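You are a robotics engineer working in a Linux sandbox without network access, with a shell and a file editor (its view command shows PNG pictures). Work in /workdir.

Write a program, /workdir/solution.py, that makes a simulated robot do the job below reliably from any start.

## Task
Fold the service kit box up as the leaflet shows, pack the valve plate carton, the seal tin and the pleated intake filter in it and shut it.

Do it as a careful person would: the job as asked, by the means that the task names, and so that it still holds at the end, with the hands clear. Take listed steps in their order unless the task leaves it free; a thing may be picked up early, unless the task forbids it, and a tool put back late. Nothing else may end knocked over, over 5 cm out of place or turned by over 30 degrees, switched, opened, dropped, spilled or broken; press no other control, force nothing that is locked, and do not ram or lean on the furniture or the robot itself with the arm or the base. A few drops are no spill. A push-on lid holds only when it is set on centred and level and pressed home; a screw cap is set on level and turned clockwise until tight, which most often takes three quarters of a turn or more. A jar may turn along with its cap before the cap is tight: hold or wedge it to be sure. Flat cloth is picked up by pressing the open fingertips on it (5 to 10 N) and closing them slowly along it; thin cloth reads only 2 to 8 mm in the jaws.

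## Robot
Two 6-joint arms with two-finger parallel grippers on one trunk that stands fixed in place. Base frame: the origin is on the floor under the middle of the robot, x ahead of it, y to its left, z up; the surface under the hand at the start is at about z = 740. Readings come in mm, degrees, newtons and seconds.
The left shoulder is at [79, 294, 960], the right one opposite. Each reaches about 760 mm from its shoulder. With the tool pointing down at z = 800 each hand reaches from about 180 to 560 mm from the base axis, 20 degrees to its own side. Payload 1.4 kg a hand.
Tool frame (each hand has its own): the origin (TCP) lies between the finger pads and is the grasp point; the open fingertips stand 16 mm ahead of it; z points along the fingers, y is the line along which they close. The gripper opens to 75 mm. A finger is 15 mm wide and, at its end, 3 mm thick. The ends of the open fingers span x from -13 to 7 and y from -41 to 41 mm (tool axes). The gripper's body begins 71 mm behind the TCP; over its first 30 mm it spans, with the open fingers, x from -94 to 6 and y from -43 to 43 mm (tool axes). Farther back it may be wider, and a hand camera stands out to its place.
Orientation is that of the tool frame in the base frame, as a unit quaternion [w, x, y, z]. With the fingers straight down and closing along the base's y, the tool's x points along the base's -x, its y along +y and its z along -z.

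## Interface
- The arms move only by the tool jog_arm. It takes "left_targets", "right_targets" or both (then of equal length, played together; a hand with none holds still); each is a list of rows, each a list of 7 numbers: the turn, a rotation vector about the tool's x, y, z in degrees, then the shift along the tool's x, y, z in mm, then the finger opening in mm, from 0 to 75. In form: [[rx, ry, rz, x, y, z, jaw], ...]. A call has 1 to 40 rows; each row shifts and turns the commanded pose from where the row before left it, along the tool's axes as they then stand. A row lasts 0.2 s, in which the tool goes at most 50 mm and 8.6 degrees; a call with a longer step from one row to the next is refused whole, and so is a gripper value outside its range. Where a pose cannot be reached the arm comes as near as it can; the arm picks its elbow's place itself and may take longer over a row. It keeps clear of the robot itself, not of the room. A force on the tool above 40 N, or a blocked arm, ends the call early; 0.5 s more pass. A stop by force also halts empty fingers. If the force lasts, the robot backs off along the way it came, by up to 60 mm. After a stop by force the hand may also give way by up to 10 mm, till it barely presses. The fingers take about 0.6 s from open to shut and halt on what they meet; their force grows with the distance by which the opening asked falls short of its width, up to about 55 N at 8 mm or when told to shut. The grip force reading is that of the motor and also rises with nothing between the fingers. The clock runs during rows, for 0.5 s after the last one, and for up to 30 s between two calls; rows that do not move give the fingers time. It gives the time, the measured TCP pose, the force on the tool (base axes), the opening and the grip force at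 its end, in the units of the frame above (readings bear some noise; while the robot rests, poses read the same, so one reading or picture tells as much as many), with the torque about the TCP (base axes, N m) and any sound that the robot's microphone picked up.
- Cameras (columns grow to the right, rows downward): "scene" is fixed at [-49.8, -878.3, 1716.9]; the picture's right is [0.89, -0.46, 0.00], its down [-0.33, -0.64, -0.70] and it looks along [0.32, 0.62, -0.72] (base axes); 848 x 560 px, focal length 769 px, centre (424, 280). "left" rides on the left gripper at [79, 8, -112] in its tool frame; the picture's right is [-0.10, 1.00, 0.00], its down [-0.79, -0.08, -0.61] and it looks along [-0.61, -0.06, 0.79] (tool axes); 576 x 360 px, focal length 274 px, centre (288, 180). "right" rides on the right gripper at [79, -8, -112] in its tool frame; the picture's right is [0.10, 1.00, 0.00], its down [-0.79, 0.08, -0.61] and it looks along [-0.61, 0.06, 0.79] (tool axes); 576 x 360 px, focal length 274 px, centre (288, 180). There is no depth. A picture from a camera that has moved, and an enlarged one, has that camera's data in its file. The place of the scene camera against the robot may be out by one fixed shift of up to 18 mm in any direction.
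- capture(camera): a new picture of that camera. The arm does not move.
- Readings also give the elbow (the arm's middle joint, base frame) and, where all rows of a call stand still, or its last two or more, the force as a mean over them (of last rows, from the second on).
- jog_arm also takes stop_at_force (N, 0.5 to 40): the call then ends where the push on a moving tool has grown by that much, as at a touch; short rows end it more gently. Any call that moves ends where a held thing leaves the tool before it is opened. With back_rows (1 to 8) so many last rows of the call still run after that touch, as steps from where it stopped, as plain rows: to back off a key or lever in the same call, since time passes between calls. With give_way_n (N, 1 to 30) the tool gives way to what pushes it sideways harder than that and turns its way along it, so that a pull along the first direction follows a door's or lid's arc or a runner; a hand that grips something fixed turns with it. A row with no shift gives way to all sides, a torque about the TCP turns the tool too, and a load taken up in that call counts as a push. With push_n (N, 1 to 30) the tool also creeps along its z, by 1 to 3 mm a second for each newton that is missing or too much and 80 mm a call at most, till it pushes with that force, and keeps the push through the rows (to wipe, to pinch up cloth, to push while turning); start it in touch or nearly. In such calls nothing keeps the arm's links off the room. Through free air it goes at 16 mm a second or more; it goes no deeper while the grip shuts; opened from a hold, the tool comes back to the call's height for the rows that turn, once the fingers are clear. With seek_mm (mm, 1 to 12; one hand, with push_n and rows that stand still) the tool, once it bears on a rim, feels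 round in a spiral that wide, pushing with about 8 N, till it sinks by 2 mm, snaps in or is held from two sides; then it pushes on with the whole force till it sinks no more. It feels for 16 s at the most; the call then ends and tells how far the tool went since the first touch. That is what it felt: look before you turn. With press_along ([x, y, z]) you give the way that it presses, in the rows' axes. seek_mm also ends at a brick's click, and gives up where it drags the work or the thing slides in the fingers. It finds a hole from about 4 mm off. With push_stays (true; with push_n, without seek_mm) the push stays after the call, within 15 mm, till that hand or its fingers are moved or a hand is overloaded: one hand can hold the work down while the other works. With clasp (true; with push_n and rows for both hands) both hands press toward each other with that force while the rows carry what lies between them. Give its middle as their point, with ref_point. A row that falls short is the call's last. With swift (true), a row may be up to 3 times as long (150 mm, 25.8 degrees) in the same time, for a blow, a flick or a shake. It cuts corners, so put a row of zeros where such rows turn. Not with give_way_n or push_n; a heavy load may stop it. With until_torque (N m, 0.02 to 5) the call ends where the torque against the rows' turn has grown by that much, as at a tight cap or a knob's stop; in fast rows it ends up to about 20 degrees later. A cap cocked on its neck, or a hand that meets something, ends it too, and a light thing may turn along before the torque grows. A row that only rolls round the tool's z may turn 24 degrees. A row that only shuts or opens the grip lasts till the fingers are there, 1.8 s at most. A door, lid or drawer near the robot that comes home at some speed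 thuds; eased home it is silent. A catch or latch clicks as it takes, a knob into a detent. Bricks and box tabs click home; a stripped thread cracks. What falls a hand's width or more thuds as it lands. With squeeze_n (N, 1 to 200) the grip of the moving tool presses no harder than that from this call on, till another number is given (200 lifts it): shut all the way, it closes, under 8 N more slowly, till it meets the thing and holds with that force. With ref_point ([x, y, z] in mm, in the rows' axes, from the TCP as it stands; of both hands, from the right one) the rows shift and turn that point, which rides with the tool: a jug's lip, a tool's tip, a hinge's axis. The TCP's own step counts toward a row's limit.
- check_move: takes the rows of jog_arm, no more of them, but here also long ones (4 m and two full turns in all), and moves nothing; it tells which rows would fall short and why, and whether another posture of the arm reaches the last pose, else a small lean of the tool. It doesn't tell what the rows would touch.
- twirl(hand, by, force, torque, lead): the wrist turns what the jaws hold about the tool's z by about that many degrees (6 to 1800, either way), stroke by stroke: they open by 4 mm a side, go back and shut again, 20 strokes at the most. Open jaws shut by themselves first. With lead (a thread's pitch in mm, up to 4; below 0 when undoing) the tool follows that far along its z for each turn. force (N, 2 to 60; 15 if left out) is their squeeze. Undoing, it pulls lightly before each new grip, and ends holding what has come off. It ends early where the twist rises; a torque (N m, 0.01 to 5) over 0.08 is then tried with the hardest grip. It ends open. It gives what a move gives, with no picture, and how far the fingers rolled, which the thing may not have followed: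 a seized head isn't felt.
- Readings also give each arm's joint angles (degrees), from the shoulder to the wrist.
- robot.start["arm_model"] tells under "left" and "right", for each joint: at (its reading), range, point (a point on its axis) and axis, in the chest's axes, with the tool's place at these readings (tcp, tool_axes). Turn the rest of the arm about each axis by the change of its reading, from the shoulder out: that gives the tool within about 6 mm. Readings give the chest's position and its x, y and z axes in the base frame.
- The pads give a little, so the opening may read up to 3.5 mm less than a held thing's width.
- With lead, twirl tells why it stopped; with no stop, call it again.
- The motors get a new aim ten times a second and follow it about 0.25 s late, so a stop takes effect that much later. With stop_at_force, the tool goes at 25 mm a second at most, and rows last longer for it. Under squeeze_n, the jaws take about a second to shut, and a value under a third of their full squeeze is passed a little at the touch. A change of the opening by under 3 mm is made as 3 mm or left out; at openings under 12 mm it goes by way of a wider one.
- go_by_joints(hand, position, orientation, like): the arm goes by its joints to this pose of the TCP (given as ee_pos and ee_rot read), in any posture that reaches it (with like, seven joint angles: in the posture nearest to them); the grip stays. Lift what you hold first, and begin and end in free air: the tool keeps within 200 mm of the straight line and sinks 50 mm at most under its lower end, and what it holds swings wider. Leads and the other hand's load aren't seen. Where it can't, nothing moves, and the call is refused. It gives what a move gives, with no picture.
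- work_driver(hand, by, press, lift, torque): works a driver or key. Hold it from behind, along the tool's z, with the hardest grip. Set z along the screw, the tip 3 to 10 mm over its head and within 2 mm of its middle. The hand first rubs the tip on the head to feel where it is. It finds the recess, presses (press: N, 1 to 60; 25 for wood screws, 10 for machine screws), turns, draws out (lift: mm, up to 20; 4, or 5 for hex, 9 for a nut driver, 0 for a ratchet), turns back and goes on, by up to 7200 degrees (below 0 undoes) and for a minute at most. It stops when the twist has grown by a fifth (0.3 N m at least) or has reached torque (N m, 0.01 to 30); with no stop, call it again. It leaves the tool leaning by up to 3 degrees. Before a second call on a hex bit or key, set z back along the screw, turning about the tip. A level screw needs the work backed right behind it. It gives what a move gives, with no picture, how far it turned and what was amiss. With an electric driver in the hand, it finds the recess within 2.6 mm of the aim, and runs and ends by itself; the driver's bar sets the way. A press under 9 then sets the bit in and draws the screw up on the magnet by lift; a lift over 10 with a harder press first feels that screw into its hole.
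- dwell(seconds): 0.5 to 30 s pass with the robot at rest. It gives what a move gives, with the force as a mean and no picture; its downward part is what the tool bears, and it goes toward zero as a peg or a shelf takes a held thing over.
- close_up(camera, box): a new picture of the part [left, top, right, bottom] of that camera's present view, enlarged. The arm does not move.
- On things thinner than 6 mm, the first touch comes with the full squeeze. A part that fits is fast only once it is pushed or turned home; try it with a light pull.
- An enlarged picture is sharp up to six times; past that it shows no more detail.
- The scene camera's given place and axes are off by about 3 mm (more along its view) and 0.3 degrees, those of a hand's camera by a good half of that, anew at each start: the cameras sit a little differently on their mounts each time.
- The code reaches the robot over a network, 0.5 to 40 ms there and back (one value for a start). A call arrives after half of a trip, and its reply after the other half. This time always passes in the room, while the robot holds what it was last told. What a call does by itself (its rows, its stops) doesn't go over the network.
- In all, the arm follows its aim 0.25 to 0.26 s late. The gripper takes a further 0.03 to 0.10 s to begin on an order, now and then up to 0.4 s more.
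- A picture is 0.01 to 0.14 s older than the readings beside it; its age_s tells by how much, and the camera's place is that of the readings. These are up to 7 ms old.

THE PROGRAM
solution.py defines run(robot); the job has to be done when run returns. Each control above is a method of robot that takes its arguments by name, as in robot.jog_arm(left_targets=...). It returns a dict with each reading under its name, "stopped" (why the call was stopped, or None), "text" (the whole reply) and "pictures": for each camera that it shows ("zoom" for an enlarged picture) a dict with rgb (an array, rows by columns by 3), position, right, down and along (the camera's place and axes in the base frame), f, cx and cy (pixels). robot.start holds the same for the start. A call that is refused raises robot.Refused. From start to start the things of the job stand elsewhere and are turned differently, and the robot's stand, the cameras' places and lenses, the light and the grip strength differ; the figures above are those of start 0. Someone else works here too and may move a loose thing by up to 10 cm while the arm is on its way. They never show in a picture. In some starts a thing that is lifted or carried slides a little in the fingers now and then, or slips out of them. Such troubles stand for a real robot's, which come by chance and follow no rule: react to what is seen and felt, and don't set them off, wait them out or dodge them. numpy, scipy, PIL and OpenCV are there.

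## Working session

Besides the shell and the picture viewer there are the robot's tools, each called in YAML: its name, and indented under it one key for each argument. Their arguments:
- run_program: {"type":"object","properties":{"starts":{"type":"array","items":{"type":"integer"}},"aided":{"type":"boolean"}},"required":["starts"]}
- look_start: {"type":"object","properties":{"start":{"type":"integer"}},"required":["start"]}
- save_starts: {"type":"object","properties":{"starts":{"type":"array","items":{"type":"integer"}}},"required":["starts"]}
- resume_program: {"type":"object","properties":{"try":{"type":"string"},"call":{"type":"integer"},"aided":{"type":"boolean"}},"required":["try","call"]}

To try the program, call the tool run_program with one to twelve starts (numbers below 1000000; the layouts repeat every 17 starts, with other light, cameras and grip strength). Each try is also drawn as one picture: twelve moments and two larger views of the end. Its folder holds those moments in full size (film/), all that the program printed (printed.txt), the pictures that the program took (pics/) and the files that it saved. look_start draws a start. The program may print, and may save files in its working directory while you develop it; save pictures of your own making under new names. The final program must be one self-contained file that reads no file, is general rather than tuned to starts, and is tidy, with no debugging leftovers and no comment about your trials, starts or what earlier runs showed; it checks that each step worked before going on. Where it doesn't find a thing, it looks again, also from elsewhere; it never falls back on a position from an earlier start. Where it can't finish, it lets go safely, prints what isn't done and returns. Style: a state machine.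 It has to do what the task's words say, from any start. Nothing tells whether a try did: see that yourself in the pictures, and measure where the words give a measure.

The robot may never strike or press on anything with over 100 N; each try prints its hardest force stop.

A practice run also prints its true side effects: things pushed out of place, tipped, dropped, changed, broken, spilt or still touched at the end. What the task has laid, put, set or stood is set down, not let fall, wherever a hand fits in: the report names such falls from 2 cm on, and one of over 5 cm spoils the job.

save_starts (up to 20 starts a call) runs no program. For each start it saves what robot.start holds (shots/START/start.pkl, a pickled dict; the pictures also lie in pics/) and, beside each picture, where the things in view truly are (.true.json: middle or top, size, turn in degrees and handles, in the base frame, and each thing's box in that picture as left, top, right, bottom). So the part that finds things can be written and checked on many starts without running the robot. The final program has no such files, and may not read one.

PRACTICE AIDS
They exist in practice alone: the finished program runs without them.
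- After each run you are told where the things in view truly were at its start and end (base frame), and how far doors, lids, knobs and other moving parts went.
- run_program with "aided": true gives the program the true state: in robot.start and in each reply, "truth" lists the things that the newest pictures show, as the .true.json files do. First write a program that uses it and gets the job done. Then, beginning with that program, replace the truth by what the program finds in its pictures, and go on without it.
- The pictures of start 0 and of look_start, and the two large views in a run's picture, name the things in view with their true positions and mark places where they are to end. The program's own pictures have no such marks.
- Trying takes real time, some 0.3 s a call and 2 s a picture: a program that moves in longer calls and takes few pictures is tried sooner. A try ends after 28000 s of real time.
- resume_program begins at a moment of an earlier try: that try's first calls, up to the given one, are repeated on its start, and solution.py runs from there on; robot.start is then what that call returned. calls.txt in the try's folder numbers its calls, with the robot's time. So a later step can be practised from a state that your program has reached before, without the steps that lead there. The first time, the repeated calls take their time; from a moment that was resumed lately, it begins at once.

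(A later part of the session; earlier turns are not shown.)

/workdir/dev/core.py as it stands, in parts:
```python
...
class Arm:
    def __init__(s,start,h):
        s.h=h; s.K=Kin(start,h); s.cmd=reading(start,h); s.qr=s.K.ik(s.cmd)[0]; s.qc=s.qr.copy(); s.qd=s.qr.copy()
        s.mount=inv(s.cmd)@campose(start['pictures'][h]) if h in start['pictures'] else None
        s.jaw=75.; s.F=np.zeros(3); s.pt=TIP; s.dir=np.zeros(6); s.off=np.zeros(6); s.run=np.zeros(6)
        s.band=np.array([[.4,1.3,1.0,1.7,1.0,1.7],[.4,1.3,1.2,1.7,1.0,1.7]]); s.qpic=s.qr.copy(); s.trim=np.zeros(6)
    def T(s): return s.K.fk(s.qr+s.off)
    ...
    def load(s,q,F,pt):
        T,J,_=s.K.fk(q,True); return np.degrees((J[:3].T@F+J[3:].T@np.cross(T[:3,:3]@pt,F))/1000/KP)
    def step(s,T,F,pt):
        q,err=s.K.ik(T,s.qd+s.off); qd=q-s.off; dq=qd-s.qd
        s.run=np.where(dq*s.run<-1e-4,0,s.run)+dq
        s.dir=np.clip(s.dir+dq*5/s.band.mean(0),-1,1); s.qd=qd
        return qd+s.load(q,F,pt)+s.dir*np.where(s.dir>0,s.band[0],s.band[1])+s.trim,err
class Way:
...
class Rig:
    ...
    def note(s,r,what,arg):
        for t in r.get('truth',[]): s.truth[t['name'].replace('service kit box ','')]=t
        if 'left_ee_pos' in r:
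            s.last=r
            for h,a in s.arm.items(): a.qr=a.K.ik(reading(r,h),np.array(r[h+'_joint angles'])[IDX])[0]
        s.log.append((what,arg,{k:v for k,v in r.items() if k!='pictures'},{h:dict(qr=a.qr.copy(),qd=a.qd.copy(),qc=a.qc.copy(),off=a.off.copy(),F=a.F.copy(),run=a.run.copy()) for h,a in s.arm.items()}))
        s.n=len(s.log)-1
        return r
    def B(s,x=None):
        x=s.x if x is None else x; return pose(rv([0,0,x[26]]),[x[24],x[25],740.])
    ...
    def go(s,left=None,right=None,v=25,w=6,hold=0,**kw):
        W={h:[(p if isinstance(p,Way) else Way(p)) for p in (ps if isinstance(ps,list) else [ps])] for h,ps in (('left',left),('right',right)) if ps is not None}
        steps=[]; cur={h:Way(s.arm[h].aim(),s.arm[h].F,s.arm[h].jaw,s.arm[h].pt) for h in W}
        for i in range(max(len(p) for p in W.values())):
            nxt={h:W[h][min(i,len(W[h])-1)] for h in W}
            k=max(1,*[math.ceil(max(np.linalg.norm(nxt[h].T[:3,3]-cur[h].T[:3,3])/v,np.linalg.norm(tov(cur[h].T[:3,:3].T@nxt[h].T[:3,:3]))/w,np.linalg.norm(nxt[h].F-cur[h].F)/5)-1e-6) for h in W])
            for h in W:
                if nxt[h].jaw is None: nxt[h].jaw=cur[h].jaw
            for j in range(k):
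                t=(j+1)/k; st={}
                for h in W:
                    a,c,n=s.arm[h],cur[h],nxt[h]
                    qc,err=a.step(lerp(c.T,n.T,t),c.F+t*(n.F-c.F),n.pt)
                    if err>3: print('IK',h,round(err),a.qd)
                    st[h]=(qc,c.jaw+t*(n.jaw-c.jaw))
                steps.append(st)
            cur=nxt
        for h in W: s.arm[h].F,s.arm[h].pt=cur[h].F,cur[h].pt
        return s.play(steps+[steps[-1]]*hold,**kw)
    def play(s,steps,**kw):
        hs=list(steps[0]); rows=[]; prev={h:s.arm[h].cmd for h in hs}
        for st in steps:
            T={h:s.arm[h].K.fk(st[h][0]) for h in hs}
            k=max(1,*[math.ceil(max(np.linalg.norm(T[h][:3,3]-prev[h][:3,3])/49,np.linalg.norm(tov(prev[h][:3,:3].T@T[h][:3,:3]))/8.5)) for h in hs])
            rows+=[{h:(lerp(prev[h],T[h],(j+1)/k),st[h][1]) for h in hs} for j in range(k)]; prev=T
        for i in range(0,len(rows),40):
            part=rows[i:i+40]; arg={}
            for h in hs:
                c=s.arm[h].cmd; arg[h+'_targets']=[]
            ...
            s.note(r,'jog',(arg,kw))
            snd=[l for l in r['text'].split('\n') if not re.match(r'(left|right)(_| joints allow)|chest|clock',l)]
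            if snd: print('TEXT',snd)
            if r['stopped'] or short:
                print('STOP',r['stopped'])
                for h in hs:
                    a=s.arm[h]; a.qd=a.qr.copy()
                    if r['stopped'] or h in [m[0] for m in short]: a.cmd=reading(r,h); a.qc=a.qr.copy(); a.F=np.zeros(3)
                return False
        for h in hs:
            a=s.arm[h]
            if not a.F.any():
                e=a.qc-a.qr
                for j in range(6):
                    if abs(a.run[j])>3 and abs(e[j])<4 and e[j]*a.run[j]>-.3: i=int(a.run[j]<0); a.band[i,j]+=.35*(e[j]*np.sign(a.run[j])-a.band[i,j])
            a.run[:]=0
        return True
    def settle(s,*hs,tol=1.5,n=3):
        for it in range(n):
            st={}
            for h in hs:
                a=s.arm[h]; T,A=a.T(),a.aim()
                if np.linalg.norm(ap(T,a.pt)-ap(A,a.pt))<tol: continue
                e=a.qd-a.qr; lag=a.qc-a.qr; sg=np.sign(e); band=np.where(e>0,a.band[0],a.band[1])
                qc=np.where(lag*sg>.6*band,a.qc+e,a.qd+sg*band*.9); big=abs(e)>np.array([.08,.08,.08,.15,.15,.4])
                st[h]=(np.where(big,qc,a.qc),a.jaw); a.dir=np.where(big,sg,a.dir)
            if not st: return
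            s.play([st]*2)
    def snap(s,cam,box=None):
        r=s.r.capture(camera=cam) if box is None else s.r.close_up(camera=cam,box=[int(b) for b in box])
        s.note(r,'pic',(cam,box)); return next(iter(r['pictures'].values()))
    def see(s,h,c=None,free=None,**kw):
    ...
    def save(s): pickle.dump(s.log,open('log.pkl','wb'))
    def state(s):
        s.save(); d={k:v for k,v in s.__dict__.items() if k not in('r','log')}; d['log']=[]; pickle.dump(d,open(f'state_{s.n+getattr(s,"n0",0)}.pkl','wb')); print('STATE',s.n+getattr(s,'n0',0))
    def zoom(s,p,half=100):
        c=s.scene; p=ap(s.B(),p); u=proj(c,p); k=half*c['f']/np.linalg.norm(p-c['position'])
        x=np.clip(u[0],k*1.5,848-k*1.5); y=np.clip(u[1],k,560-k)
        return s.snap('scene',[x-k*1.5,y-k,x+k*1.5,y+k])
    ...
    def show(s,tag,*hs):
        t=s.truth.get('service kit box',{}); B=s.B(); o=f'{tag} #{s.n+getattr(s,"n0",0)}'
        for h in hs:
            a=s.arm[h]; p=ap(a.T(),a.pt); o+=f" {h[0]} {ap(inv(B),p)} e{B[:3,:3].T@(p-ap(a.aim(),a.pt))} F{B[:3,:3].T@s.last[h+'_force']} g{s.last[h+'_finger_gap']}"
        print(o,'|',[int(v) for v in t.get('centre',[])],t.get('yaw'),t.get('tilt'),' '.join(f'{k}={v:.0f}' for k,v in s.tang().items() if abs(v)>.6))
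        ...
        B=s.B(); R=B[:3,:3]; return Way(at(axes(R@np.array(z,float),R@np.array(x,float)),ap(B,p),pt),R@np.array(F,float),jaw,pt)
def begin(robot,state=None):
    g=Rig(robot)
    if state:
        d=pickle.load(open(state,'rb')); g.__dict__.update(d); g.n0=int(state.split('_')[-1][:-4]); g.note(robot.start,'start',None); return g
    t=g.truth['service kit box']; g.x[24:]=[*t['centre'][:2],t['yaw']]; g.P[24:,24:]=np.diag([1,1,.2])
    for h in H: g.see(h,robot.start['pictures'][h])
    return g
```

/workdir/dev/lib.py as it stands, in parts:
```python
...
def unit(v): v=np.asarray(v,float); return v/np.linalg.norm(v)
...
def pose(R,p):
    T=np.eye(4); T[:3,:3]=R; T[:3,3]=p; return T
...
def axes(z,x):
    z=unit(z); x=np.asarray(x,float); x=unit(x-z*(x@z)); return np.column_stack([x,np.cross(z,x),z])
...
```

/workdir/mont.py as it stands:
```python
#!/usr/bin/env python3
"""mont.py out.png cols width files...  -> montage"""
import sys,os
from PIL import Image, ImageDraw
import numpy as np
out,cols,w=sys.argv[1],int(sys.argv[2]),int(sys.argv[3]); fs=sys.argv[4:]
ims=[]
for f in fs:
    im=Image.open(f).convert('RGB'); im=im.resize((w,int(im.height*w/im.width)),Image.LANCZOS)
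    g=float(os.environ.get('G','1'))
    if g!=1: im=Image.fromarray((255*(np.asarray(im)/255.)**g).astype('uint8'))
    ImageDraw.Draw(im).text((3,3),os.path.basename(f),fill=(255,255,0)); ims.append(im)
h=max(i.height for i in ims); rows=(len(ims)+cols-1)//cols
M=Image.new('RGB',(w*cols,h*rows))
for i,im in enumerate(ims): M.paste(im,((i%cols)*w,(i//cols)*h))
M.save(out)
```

```bash
cd /workdir/dev; python3 - <<'EOF'
s=open('core.py').read()
s=s.replace("np.array([[.4,1.3,1.0,1.7,1.0,1.7],[.4,1.3,1.2,1.7,1.0,1.7]])","np.array([[.25,1.3,.3,.4,.55,.6],[.25,1.2,1.1,.4,.55,.6]])")
s=s.replace("s.dir=np.clip(s.dir+dq*5/s.band.mean(0),-1,1); s.qd=qd\n        return qd+s.load(q,F,pt)+s.dir*np.where(s.dir>0,s.band[0],s.band[1])+s.trim,err",
"s.dir=np.clip(s.dir+dq*5,-1,1); s.qd=qd\n        return qd+s.load(q,F,pt)+s.dir*s.band.mean(0)+(s.band[0]-s.band[1])/2+s.trim,err")
s=s.replace("hs=list(steps[0]); rows=[]","q0={h:a.qr.copy() for h,a in s.arm.items()}; hs=list(steps[0]); rows=[]")
s=s.replace("""            if not a.F.any():
                e=a.qc-a.qr
                for j in range(6):
                    if abs(a.run[j])>3 and abs(e[j])<4 and e[j]*a.run[j]>-.3: i=int(a.run[j]<0); a.band[i,j]+=.35*(e[j]*np.sign(a.run[j])-a.band[i,j])
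""","""            if learn and not a.F.any():
                e=a.qc-a.qr; dq=a.qr-q0[h]
                for j in range(6):
                    if abs(dq[j])>.3 and abs(a.dir[j])>.99 and dq[j]*a.dir[j]>0 and abs(e[j])<(3 if j in(1,2) else 1.2):
                        i=int(dq[j]<0); a.band[i,j]+=.5*(e[j]*np.sign(dq[j])-a.band[i,j])
""").replace("def play(s,steps,**kw):","def play(s,steps,learn=False,**kw):").replace("return s.play(steps+[steps[-1]]*hold,**kw)","return s.play(steps+[steps[-1]]*hold,learn=hold>1,**kw)")
s=s.replace("qc=np.where(lag*sg>.6*band,a.qc+e,a.qd+sg*band*.9)","qc=np.where(lag*sg>band-.2,a.qc+e,a.qd+sg*band)").replace("s.play([st]*2)","s.play([st]*2,True)")
s=s.replace("                return False\n","                raise RuntimeError('stopped')\n")
s=s.replace("def begin(","""def park(h): return Way(pose(axes([0,0,-1],[-1,0,0]),[300,330 if h=='left' else -330,960]))
def begin(""")
open('core.py','w').write(s)
EOF
cd ..; cat > solution.py <<'EOF'
import sys; sys.path.insert(0,'/workdir/dev')
from core import *
def run(robot):
    g=begin(robot)
    try: main(g)
    except RuntimeError: pass
    g.save()
def main(g):
    W=g.way; h='right'; go=lambda w,**k:g.go(**{h:w},**k)
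    zl,xl=[0,0,-1],[0,1,0]; S=-1
    g.go(left=park('left'),right=W([S*100,0,60],zl,xl,jaw=75),v=40,hold=2); g.show('a',h)
    g.see(h); g.snap('scene')
    sg=np.sign(axes(zl,xl)[0,1])*S
    inner=[0,-sg*37.5,16]
    go(W([S*66,0,14],zl,xl,pt=inner),v=15,hold=2); g.show('b',h); g.settle(h); g.show('b2',h); g.see(h)
    go(W([S*66,0,14],zl,xl,pt=inner),v=15,hold=2); g.settle(h); g.show('b3',h)
    go([W([S*66,0,1],zl,xl,pt=inner),W([S*(66+37.5),0,1],zl,xl,F=[0,0,-10])],v=5,hold=1); g.show('dn',h)
    g.zoom([S*110,0,20],60); g.see(h); g.show('dn',h); g.state()
    for jaw in (70,66,63):
        go(W([S*(66+jaw/2),0,1],zl,xl,F=[0,0,-10],jaw=jaw),hold=1); g.show('cl',h)
    g.zoom([S*110,0,20],60); g.snap(h)
    for th in (10,20,30,45,60):
        e=np.array([86.5+48.5*np.cos(np.radians(th))-66,0,48.5*np.sin(np.radians(th))]); jaw=np.linalg.norm(e)-5; e=unit(e)
        go(W([S*66,0,2],[S*e[2],0,-e[0]],xl,F=[0,0,-10],jaw=jaw,pt=[0,-sg*jaw/2,16]),w=3,hold=1); g.show(f'th{th}',h)
        if th in(20,60): g.zoom([S*110,0,20],60); g.snap(h)
    go(W([S*66,0,2],[S*e[2],0,-e[0]],xl,F=[0,0,-5],jaw=75,pt=[0,-sg*37.5,16]),w=3,hold=1); g.show(f'open',h)
    g.note(g.r.dwell(seconds=4),'dwell',5); g.show('wait',h)
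    print(g.arm[h].band)
EOF
```

```text
(no output)
```

run_program:
  starts: [6]
  aided: true

```text
start 6: the program crashed; ended at 15 s after 17 calls; force stops 0; side effects: kit box is still touched; picture: runs/008_start6/film.png
truly, at the start (base frame, mm): service kit box middle [384.0, -87.0, 741.0], turned 168.0 degrees; valve plate carton middle [414.0, -471.0, 749.0], turned 103.0 degrees; service kit box inside top [383.0, -89.0, 743.0], turned 168.0 degrees; seal tin middle [338.0, 272.0, 750.0], turned 96.0 degrees; pleated intake filter middle [457.0, 211.0, 751.0], turned 125.0 degrees; service kit box lid middle [345.0, -270.0, 741.0], turned to 0.0 degrees (shut 90.0, open 0.0); service kit box back wall middle [364.0, -181.0, 741.0], turned to -0.0 degrees (shut 90.0, open 0.0); service kit box right front ear middle [295.0, 31.0, 741.0], turned to -0.0 degrees (shut 90.0, open 0.0); service kit box right lid wing middle [247.0, -252.0, 741.0], turned to 0.0 degrees (shut 90.0, open 0.0); service kit box right back ear middle [256.0, -158.0, 741.0], turned to 0.0 degrees (shut 90.0, open 0.0); service kit box inner wall middle [414.0, 60.0, 741.0], turned to 0.0 degrees (shut 90.0, open 0.0); service kit box wall top middle [409.0, 33.0, 741.0], turned to -0.0 degrees (shut 90.0, open 0.0); service kit box lid flap middle [328.0, -354.0, 741.0], turned to 0.0 degrees (shut 90.0, open 0.0); service kit box left lid wing middle [443.0, -293.0, 741.0], turned to 0.0 degrees (shut 90.0, open 0.0); service kit box front wall middle [403.0, 7.0, 741.0], turned to -0.0 degrees (shut 90.0, open 0.0); service kit box left back ear middle [472.0, -203.0, 741.0], turned to 0.0 degrees (shut 90.0, open 0.0)
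truly, at the end (base frame, mm): service kit box middle [384.0, -87.0, 741.0], turned 168.0 degrees; valve plate carton middle [414.0, -471.0, 749.0], turned 103.0 degrees; service kit box inside top [383.0, -89.0, 743.0], turned 168.0 degrees; seal tin middle [338.0, 272.0, 750.0], turned 96.0 degrees; pleated intake filter middle [457.0, 211.0, 751.0], turned 125.0 degrees; service kit box left side middle [492.0, -110.0, 741.0], turned to 0.0 degrees (shut 90.0, open 0.0); service kit box left front ear middle [512.0, -14.0, 742.0], turned to 0.0 degrees (shut 90.0, open 0.0); service kit box left back ear middle [472.0, -203.0, 742.0], turned to 0.1 degrees (shut 90.0, open 0.0); service kit box front wall middle [403.0, 7.0, 742.0], turned to 0.0 degrees (shut 90.0, open 0.0); service kit box back wall middle [364.0, -181.0, 741.0], turned to 0.0 degrees (shut 90.0, open 0.0); service kit box wall top middle [409.0, 33.0, 742.0], turned to 0.0 degrees (shut 90.0, open 0.0); service kit box inner wall middle [414.0, 60.0, 742.0], turned to -0.0 degrees (shut 90.0, open 0.0); service kit box left lid wing middle [443.0, -293.0, 741.0], turned to 0.0 degrees (shut 90.0, open 0.0); service kit box right side middle [275.0, -65.0, 742.0], turned to 0.0 degrees (shut 90.0, open 0.0); service kit box lid middle [345.0, -269.0, 742.0], turned to -0.0 degrees (shut 90.0, open 0.0); service kit box right front ear middle [295.0, 31.0, 742.0], turned to -0.0 degrees (shut 90.0, open 0.0)
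truly, parts that move: service kit box lid turns from 90 (shut) to 0 (open) degrees: 0 at the start, 0 to 0 on the way, -0 at the end; service kit box back wall turns from 90 (shut) to 0 (open) degrees: -0 at the start, -0 to -0 on the way, 0 at the end; service kit box right front ear turns from 90 (shut) to 0 (open) degrees: -0 at the start, -0 to -0 on the way, -0 at the end; service kit box right lid wing turns from 90 (shut) to 0 (open) degrees: 0 at the start, 0 to 0 on the way, 0 at the end; service kit box right back ear turns from 90 (shut) to 0 (open) degrees: 0 at the start, 0 to 0 on the way, 0 at the end; service kit box inner wall turns from 90 (shut) to 0 (open) degrees: 0 at the start, 0 to 0 on the way, -0 at the end; service kit box wall top turns from 90 (shut) to 0 (open) degrees: -0 at the start, -0 to -0 on the way, 0 at the end; service kit box lid flap turns from 90 (shut) to 0 (open) degrees: 0 at the start, 0 to 0 on the way, 0 at the end
see left 0 208 0.09 B [384.  -86.9 168. ] jump [-0.1 -0.3 -3.9 -3.5  0.2  0.4] {}
see right 0 197 0.08 B [384.  -86.9 168.1] jump [-0.5  4.2 -5.3  4.9 -0.2  5.7] {}
a #1 r [-100.6   -0.5   60.9] e[-0.6 -0.5  0.9] F[8.3 7.9 0.5] g75.0 | [384, -87, 741] 168.0 0 
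see right 2 110 0.09 B [384.  -86.9 168.2] jump [-0.   0.1 -0.4  1.   2.8 -0.5] {}
b #4 r [-66.2  -0.9  14.3] e[-0.2 -0.9  0.3] F[-1.6 -1.7  2.8] g75.0 | [384, -87, 741] 168.0 0 
b2 #4 r [-66.2  -0.9  14.3] e[-0.2 -0.9  0.3] F[-1.6 -1.7  2.8] g75.0 | [384, -87, 741] 168.0 0 
see right 5 72 0.08 B [383.9 -86.9 168.1] jump [ 0.1  0.1  0.   0.9 -0.7  0.9] {}
b3 #9 r [-68.6  -1.5  17.2] e[-2.6 -1.5  3.2] F[ 2.   1.6 -1.9] g75.0 | [383, -87, 741] 168.0 0 
dn #10 r [-103.3   -2.     6.4] e[ 0.2 -2.   5.4] F[-3.3 -2.9 15.2] g74.7 | [383, -87, 741] 168.0 0 
see right 12 76 0.13 B [383.9 -86.9 168.2] jump [-0.  -0.   0.2  0.8  0.   0.2] {}
dn #12 r [-104.1   -2.     6.6] e[ 0.2 -2.   5.4] F[-3.3 -2.9 15.2] g74.7 | [383, -87, 741] 168.0 0 
STATE 12
cl #13 r [-102.4   -2.5    7.4] e[-1.4 -2.5  6.4] F[-6.8 -4.8 11.5] g70.5 | [384, -87, 741] 168.0 0 
cl #14 r [-102.2   -2.7    7.8] e[-3.1 -2.7  6.8] F[-7.1 -4.8 11. ] g66.3 | [383, -87, 741] 168.0 0 
cl #15 r [-100.9   -2.6    7.7] e[-3.4 -2.6  6.7] F[-7.6 -3.7 10.4] g63.3 | [384, -87, 741] 168.0 0 
Traceback (most recent call last):
  File "solution.py", line 5, in run
    try: main(g)
         ~~~~^^^
  File "solution.py", line 24, in main
    go(W([S*66,0,2],[S*e[2],0,-e[0]],xl,F=[0,0,-10],jaw=jaw,pt=[0,-sg*jaw/2,16]),w=3,hold=1); g.show(f'th{th}',h)
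    ~~^^^^^^^^^^^^^^^^^^^^^^^^^^^^^^^^^^^^^^^^^^^^^^^^^^^^^^^^^^^^^^^^^^^^^^^^^^^^^^^^^^^^^^
TypeError: main.<locals>.<lambda>() got multiple values for argument 'w'
```

```bash
cd /workdir; sed -i 's/go=lambda w,\*\*k:g.go(\*\*{h:w},\*\*k)/go=lambda ws,**k:g.go(**{h:ws},**k)/' solution.py; python3 - <<'EOF'
s=open('solution.py').read()
s=s.replace("g=begin(robot)","g=begin(robot,'/workdir/runs/008_start6/state_12.pkl')")
a=s.index("    g.go(left=park"); b=s.index("    sg=np.sign"); s=s[:a]+s[b:]
a=s.index("    go(W([S*66,0,14]"); b=s.index("    for jaw in"); s=s[:a]+s[b:]
open('solution.py','w').write(s)
EOF
tail -7 runs/008_start6/calls.txt; P=runs/008_start6/pics;  G=0.7 ./mont.py v/b.png 2 700 $P/01*.png $P/02*.png
```

```text
11 11.6 s close_up
12 11.6 s capture
13 12.6 s jog_arm
14 13.5 s jog_arm
15 14.5 s jog_arm
16 14.5 s close_up
17 14.5 s capture
Traceback (most recent call last):
  File "/workdir/./mont.py", line 9, in <module>
    im=Image.open(f).convert('RGB'); im=im.resize((w,int(im.height*w/im.width)),Image.LANCZOS)
       ~~~~~~~~~~^^^
    fp = builtins.open(filename, "rb")
FileNotFoundError: [Errno 2] No such file or directory: 'runs/008_start6/pics/02*.png'
```

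View /workdir/v/b.png

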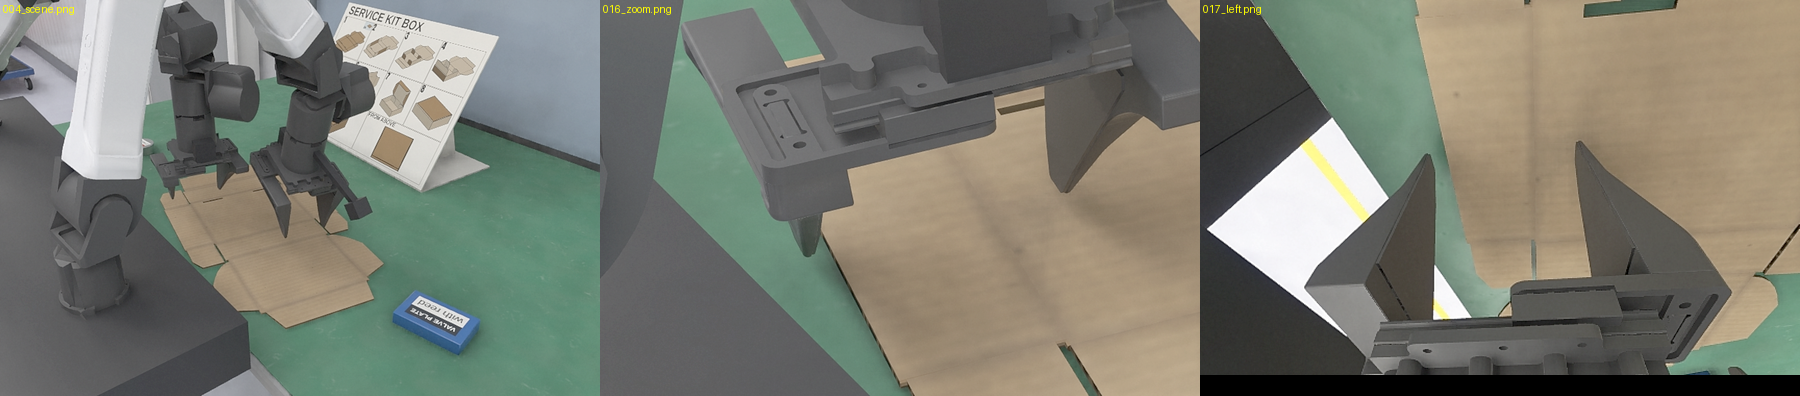

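resume_program:
  try: "008_start6"
  call: 12
  aided: true

```text
start 6: the program ran to its end; ended at 27 s after 16 calls; force stops 0; side effects: kit box is still touched; picture: runs/009_start6/film.png
truly, at the start (base frame, mm): service kit box middle [384.0, -87.0, 741.0], turned 168.0 degrees; valve plate carton middle [414.0, -471.0, 749.0], turned 103.0 degrees; service kit box inside top [383.0, -89.0, 743.0], turned 168.0 degrees; seal tin middle [338.0, 272.0, 750.0], turned 96.0 degrees; pleated intake filter middle [457.0, 211.0, 751.0], turned 125.0 degrees; service kit box lid middle [345.0, -270.0, 741.0], turned to 0.0 degrees (shut 90.0, open 0.0); service kit box back wall middle [364.0, -181.0, 741.0], turned to -0.0 degrees (shut 90.0, open 0.0); service kit box right front ear middle [295.0, 31.0, 741.0], turned to -0.0 degrees (shut 90.0, open 0.0); service kit box right lid wing middle [247.0, -252.0, 741.0], turned to 0.0 degrees (shut 90.0, open 0.0); service kit box right back ear middle [256.0, -158.0, 741.0], turned to 0.0 degrees (shut 90.0, open 0.0); service kit box inner wall middle [414.0, 60.0, 741.0], turned to 0.0 degrees (shut 90.0, open 0.0); service kit box wall top middle [409.0, 33.0, 741.0], turned to -0.0 degrees (shut 90.0, open 0.0); service kit box lid flap middle [328.0, -354.0, 741.0], turned to 0.0 degrees (shut 90.0, open 0.0); service kit box left lid wing middle [443.0, -293.0, 741.0], turned to 0.0 degrees (shut 90.0, open 0.0); service kit box front wall middle [403.0, 7.0, 741.0], turned to -0.0 degrees (shut 90.0, open 0.0); service kit box left back ear middle [472.0, -203.0, 741.0], turned to 0.0 degrees (shut 90.0, open 0.0)
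truly, at the end (base frame, mm): service kit box middle [383.0, -87.0, 741.0], turned 168.0 degrees; valve plate carton middle [414.0, -471.0, 749.0], turned 103.0 degrees; service kit box inside top [383.0, -89.0, 743.0], turned 168.0 degrees; seal tin middle [338.0, 272.0, 750.0], turned 96.0 degrees; pleated intake filter middle [457.0, 211.0, 751.0], turned 125.0 degrees; service kit box left side middle [492.0, -110.0, 742.0], turned to 0.0 degrees (shut 90.0, open 0.0); service kit box left front ear middle [512.0, -14.0, 742.0], turned to 0.1 degrees (shut 90.0, open 0.0); service kit box left back ear middle [472.0, -203.0, 742.0], turned to 0.1 degrees (shut 90.0, open 0.0); service kit box front wall middle [403.0, 7.0, 742.0], turned to 0.1 degrees (shut 90.0, open 0.0); service kit box back wall middle [364.0, -181.0, 742.0], turned to 0.0 degrees (shut 90.0, open 0.0); service kit box wall top middle [409.0, 33.0, 742.0], turned to -0.0 degrees (shut 90.0, open 0.0); service kit box inner wall middle [414.0, 60.0, 742.0], turned to -0.0 degrees (shut 90.0, open 0.0); service kit box right side middle [275.0, -65.0, 742.0], turned to 0.0 degrees (shut 90.0, open 0.0); service kit box left lid wing middle [443.0, -293.0, 742.0], turned to 0.0 degrees (shut 90.0, open 0.0); service kit box lid middle [346.0, -269.0, 742.0], turned to -0.0 degrees (shut 90.0, open 0.0); service kit box right front ear middle [295.0, 31.0, 742.0], turned to -0.0 degrees (shut 90.0, open 0.0)
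truly, parts that move: service kit box lid turns from 90 (shut) to 0 (open) degrees: 0 at the start, 0 to 0 on the way, -0 at the end; service kit box back wall turns from 90 (shut) to 0 (open) degrees: -0 at the start, -0 to -0 on the way, 0 at the end; service kit box right front ear turns from 90 (shut) to 0 (open) degrees: -0 at the start, -0 to -0 on the way, -0 at the end; service kit box right lid wing turns from 90 (shut) to 0 (open) degrees: 0 at the start, 0 to 0 on the way, 0 at the end; service kit box right back ear turns from 90 (shut) to 0 (open) degrees: 0 at the start, 0 to 0 on the way, 0 at the end; service kit box inner wall turns from 90 (shut) to 0 (open) degrees: 0 at the start, 0 to 0 on the way, -0 at the end; service kit box wall top turns from 90 (shut) to 0 (open) degrees: -0 at the start, -0 to -0 on the way, -0 at the end; service kit box lid flap turns from 90 (shut) to 0 (open) degrees: 0 at the start, 0 to 0 on the way, 0 at the end
cl #13 r [-102.4   -2.5    7.3] e[-1.4 -2.5  6.3] F[-7.  -4.1 12.5] g70.5 | [384, -87, 741] 168.0 0 
cl #14 r [-102.3   -2.7    7.5] e[-3.3 -2.7  6.5] F[-7.6 -5.9  9.6] g66.3 | [383, -87, 741] 168.0 0 
cl #15 r [-100.8   -2.8    7.7] e[-3.3 -2.8  6.7] F[-6.9 -4.8 11.2] g63.0 | [383, -87, 741] 168.0 0 
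th10 #18 r [-69.4  -2.6   8.1] e[-3.4 -2.6  6.1] F[-5.7 -5.   9.7] g63.0 | [383, -87, 741] 168.0 0 
th20 #19 r [-69.3  -3.3   8.3] e[-3.3 -3.3  6.3] F[-4.2 -3.9  9.7] g63.0 | [383, -87, 741] 168.0 0 
th30 #22 r [-69.5  -3.6   8.4] e[-3.5 -3.6  6.4] F[-3.4 -4.6 10. ] g63.0 | [383, -87, 741] 168.0 0 
th45 #23 r [-68.5  -4.3   8.4] e[-2.5 -4.3  6.4] F[-3.3 -3.4  9.6] g59.4 | [383, -87, 741] 168.0 0 
th60 #24 r [-67.7  -4.9   8.5] e[-1.7 -4.9  6.5] F[-1.2 -2.   9.3] g55.8 | [383, -87, 741] 168.0 0 
open #27 r [-70.3  -2.8  10.2] e[-4.3 -2.8  8.2] F[1.3 2.6 3. ] g74.4 | [383, -87, 741] 168.0 0 
wait #28 r [-70.2  -2.9  10.2] e[-4.2 -2.9  8.2] F[2.  2.5 2.3] g74.4 | [383, -87, 741] 168.0 0 
[[0.2 1.1 0.4 0.5 0.4 0.6]
 [0.2 1.2 1.1 0.3 0.6 0.5]]
```

```bash
cd /workdir; P=runs/009_start6/pics; ls $P | grep png | tr '\n' ' '; G=0.7 ./mont.py v/b.png 3 600 $P/*zoom.png $(ls $P/*right.png | tail -3)
```

```text
015_right.png 019_zoom.png 020_right.png 024_zoom.png 025_right.png 029_zoom.png 030_right.png 
```

View /workdir/v/b.png

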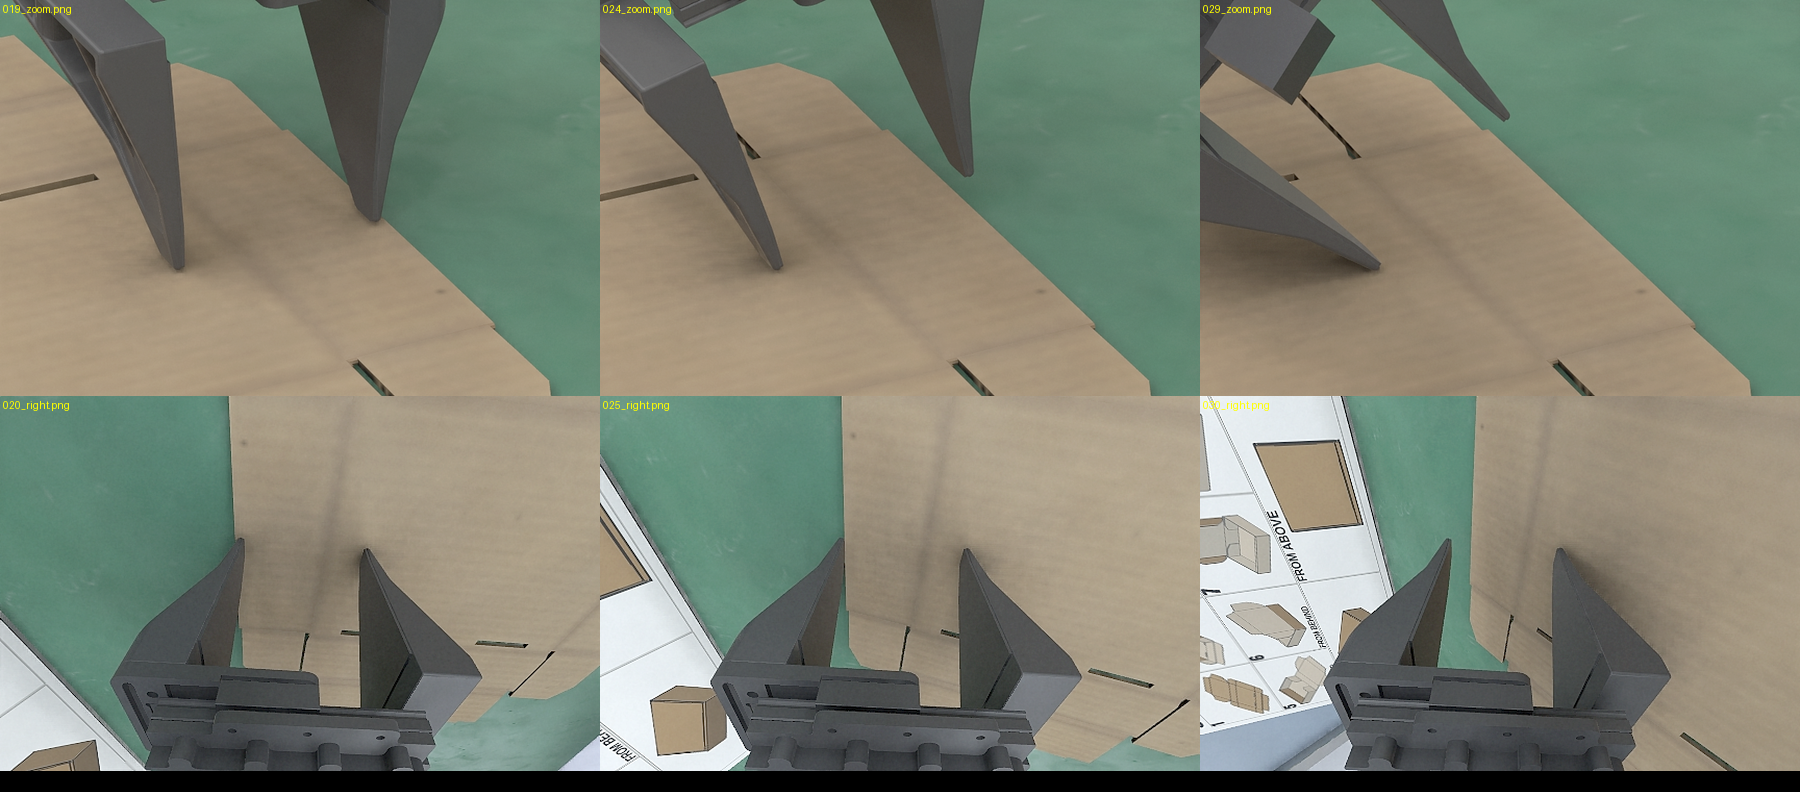

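```bash
cd /workdir; cat > solution.py <<'EOF'
import sys; sys.path.insert(0,'/workdir/dev')
from core import *
def run(robot):
    g=begin(robot,'/workdir/runs/008_start6/state_12.pkl')
    try: main(g)
    except RuntimeError: pass
    g.save()
def main(g):
    W=g.way; h='right'; go=lambda ws,**k:g.go(**{h:ws},**k)
    zl,xl=[0,0,-1],[0,1,0]; S=-1
    sg=np.sign(axes(zl,xl)[0,1])*S
    def P(t,jaw,F,k=-1,z=5):
        t=np.radians(t); w=W([S*66,0,z],[S*np.sin(t),0,-np.cos(t)],xl,F=[0,0,-F],jaw=jaw,pt=[0,-sg*jaw/2,16]); w.pt=np.array([0,k*sg*jaw/2,16]); return w
    def tips(tag):
        a=g.arm[h]; j=g.last[h+'_finger_gap']; g.show(tag,h); print('     in/out',ap(inv(g.B())@a.T(),[[0,-sg*j/2,16],[0,sg*j/2,16]]).ravel(),g.last[h+'_finger_force'])
    go(P(-4,75,10,0.2),w=3,hold=2); tips('tilt')
    for jaw in (70,66,63):
        go(P(-4,jaw,10,0),hold=1); tips('cl')
    g.zoom([S*110,0,20],60); g.snap(h)
    for th in (0,10,20,30,45,60):
        e=np.array([86.5+48.5*np.cos(np.radians(th))-66,0,48.5*np.sin(np.radians(th))-3]); jaw=np.linalg.norm(e)-6
        go(P(np.degrees(np.arctan2(e[2],e[0])),jaw,10),w=3,hold=1); tips(f'th{th}')
        if th in(20,60): g.zoom([S*110,0,20],60); g.snap(h)
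    go(P(np.degrees(np.arctan2(e[2],e[0])),75,5),w=3,hold=1); tips(f'open')
    g.note(g.r.dwell(seconds=4),'dwell',5); g.show('wait',h)
EOF
```

```text
(no output)
```

resume_program:
  try: "008_start6"
  call: 12
  aided: true

```text
start 6: the program ran to its end; ended at 29 s after 18 calls; force stops 0; side effects: kit box is still touched; picture: runs/010_start6/film.png
truly, at the start (base frame, mm): service kit box middle [384.0, -87.0, 741.0], turned 168.0 degrees; valve plate carton middle [414.0, -471.0, 749.0], turned 103.0 degrees; service kit box inside top [383.0, -89.0, 743.0], turned 168.0 degrees; seal tin middle [338.0, 272.0, 750.0], turned 96.0 degrees; pleated intake filter middle [457.0, 211.0, 751.0], turned 125.0 degrees; service kit box lid middle [345.0, -270.0, 741.0], turned to 0.0 degrees (shut 90.0, open 0.0); service kit box back wall middle [364.0, -181.0, 741.0], turned to -0.0 degrees (shut 90.0, open 0.0); service kit box right front ear middle [295.0, 31.0, 741.0], turned to -0.0 degrees (shut 90.0, open 0.0); service kit box right lid wing middle [247.0, -252.0, 741.0], turned to 0.0 degrees (shut 90.0, open 0.0); service kit box right back ear middle [256.0, -158.0, 741.0], turned to 0.0 degrees (shut 90.0, open 0.0); service kit box inner wall middle [414.0, 60.0, 741.0], turned to 0.0 degrees (shut 90.0, open 0.0); service kit box wall top middle [409.0, 33.0, 741.0], turned to -0.0 degrees (shut 90.0, open 0.0); service kit box lid flap middle [328.0, -354.0, 741.0], turned to 0.0 degrees (shut 90.0, open 0.0); service kit box left lid wing middle [443.0, -293.0, 741.0], turned to 0.0 degrees (shut 90.0, open 0.0); service kit box front wall middle [403.0, 7.0, 741.0], turned to -0.0 degrees (shut 90.0, open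 0.0); service kit box left back ear middle [472.0, -203.0, 741.0], turned to 0.0 degrees (shut 90.0, open 0.0)
truly, at the end (base frame, mm): service kit box middle [383.0, -87.0, 741.0], turned 168.0 degrees; valve plate carton middle [414.0, -471.0, 749.0], turned 103.0 degrees; service kit box inside top [382.0, -89.0, 743.0], turned 168.0 degrees; seal tin middle [338.0, 272.0, 750.0], turned 96.0 degrees; pleated intake filter middle [457.0, 211.0, 751.0], turned 125.0 degrees; service kit box left side middle [491.0, -109.0, 742.0], turned to 0.1 degrees (shut 90.0, open 0.0); service kit box left front ear middle [511.0, -14.0, 742.0], turned to 0.0 degrees (shut 90.0, open 0.0); service kit box left back ear middle [472.0, -203.0, 742.0], turned to 0.0 degrees (shut 90.0, open 0.0); service kit box front wall middle [402.0, 7.0, 742.0], turned to 0.0 degrees (shut 90.0, open 0.0); service kit box back wall middle [363.0, -181.0, 742.0], turned to 0.0 degrees (shut 90.0, open 0.0); service kit box wall top middle [407.0, 34.0, 742.0], turned to -0.0 degrees (shut 90.0, open 0.0); service kit box inner wall middle [413.0, 60.0, 742.0], turned to -0.0 degrees (shut 90.0, open 0.0); service kit box left lid wing middle [442.0, -293.0, 742.0], turned to 0.0 degrees (shut 90.0, open 0.0); service kit box right side middle [274.0, -65.0, 742.0], turned to 0.0 degrees (shut 90.0, open 0.0); service kit box lid middle [345.0, -269.0, 742.0], turned to -0.0 degrees (shut 90.0, open 0.0); service kit box right front ear middle [294.0, 31.0, 742.0], turned to -0.0 degrees (shut 90.0, open 0.0)
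truly, parts that move: service kit box lid turns from 90 (shut) to 0 (open) degrees: 0 at the start, 0 to 0 on the way, -0 at the end; service kit box back wall turns from 90 (shut) to 0 (open) degrees: -0 at the start, -0 to -0 on the way, 0 at the end; service kit box right front ear turns from 90 (shut) to 0 (open) degrees: -0 at the start, -0 to -0 on the way, -0 at the end; service kit box right lid wing turns from 90 (shut) to 0 (open) degrees: 0 at the start, 0 to 0 on the way, 0 at the end; service kit box right back ear turns from 90 (shut) to 0 (open) degrees: 0 at the start, 0 to 0 on the way, 0 at the end; service kit box inner wall turns from 90 (shut) to 0 (open) degrees: 0 at the start, 0 to 0 on the way, -0 at the end; service kit box wall top turns from 90 (shut) to 0 (open) degrees: -0 at the start, -0 to -0 on the way, -0 at the end; service kit box lid flap turns from 90 (shut) to 0 (open) degrees: 0 at the start, 0 to 0 on the way, 0 at the end
tilt #13 r [-113.2    0.     5.6] e[-2.3 -0.   3.7] F[ 9.4  6.7 12.5] g74.7 | [384, -87, 741] 168.0 0 
     in/out [ -68.4    0.1    8.  -143.    -0.     4. ] 0.1
cl #14 r [-107.6   -0.9    6.6] e[-6.7 -0.9  4. ] F[-6.5 -5.4 10.2] g69.6 | [384, -87, 741] 168.0 0 
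     in/out [ -72.8   -0.8    8.  -142.4   -0.9    5.1] 0.0
cl #15 r [-106.2   -2.6    6.6] e[-7.3 -2.6  3.9] F[-7.  -5.3  9. ] g65.7 | [384, -87, 741] 168.0 0 
     in/out [ -73.4   -2.5    7.8 -139.    -2.7    5.4] 0.1
cl #16 r [-105.5   -2.9    6.7] e[-8.  -2.9  3.9] F[-2.8 -1.3  8.5] g64.2 | [384, -87, 741] 168.0 0 
     in/out [ -73.4   -2.8    7.8 -137.6   -3.1    5.6] 9.4
th0 #19 r [-74.4  -2.6   7.9] e[-8.4 -2.6  2.9] F[-7.  -5.5  9. ] g64.2 | [384, -87, 741] 168.0 0 side-=2
     in/out [ -73.8   -2.6    7.9 -138.    -2.8    7. ] 9.5
th10 #20 r [-74.5  -3.    8.1] e[-8.5 -3.   3.1] F[-6.9 -5.6  8.9] g63.9 | [384, -87, 741] 168.0 0 side-=11
     in/out [ -73.8   -3.     8.  -137.4   -3.1   14.2] 6.9
th20 #21 r [-74.5  -4.    8.2] e[-8.5 -4.   3.2] F[-6.8 -4.5  7.8] g60.3 | [383, -87, 741] 168.0 0 
     in/out [ -75.1   -4.     8.4 -133.9   -4.    21.8] 0.1
th30 #24 r [-74.7  -4.4   8.5] e[-8.7 -4.4  3.5] F[-5.5 -3.9  8.7] g60.3 | [383, -87, 741] 168.0 0 
     in/out [ -74.6   -4.4    8.5 -131.2   -4.1   29.2] 0.0
th45 #25 r [-73.9  -5.1   8.9] e[-7.9 -5.1  3.9] F[-5.6 -3.4  6.9] g56.7 | [383, -87, 741] 168.0 0 
     in/out [ -74.1   -5.1    9.  -122.8   -4.3   38.1] 0.0
th60 #26 r [-73.4  -5.7   9. ] e[-7.4 -5.7  4. ] F[-4.6 -3.1  5.3] g53.1 | [383, -87, 741] 168.0 0 
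     in/out [ -73.5   -5.7    9.1 -113.    -4.2   44.5] 0.0
open #29 r [-73.4  -3.7  10.6] e[-7.4 -3.7  5.6] F[0.5 1.  1.3] g74.7 | [383, -87, 741] 168.0 0 
     in/out [ -73.5   -3.7   10.7 -128.6   -2.3   61. ] 0.1
wait #30 r [-72.8  -3.8  10.6] e[-6.8 -3.8  5.6] F[-0.4 -0.1  1.3] g74.7 | [383, -87, 741] 168.0 0
```

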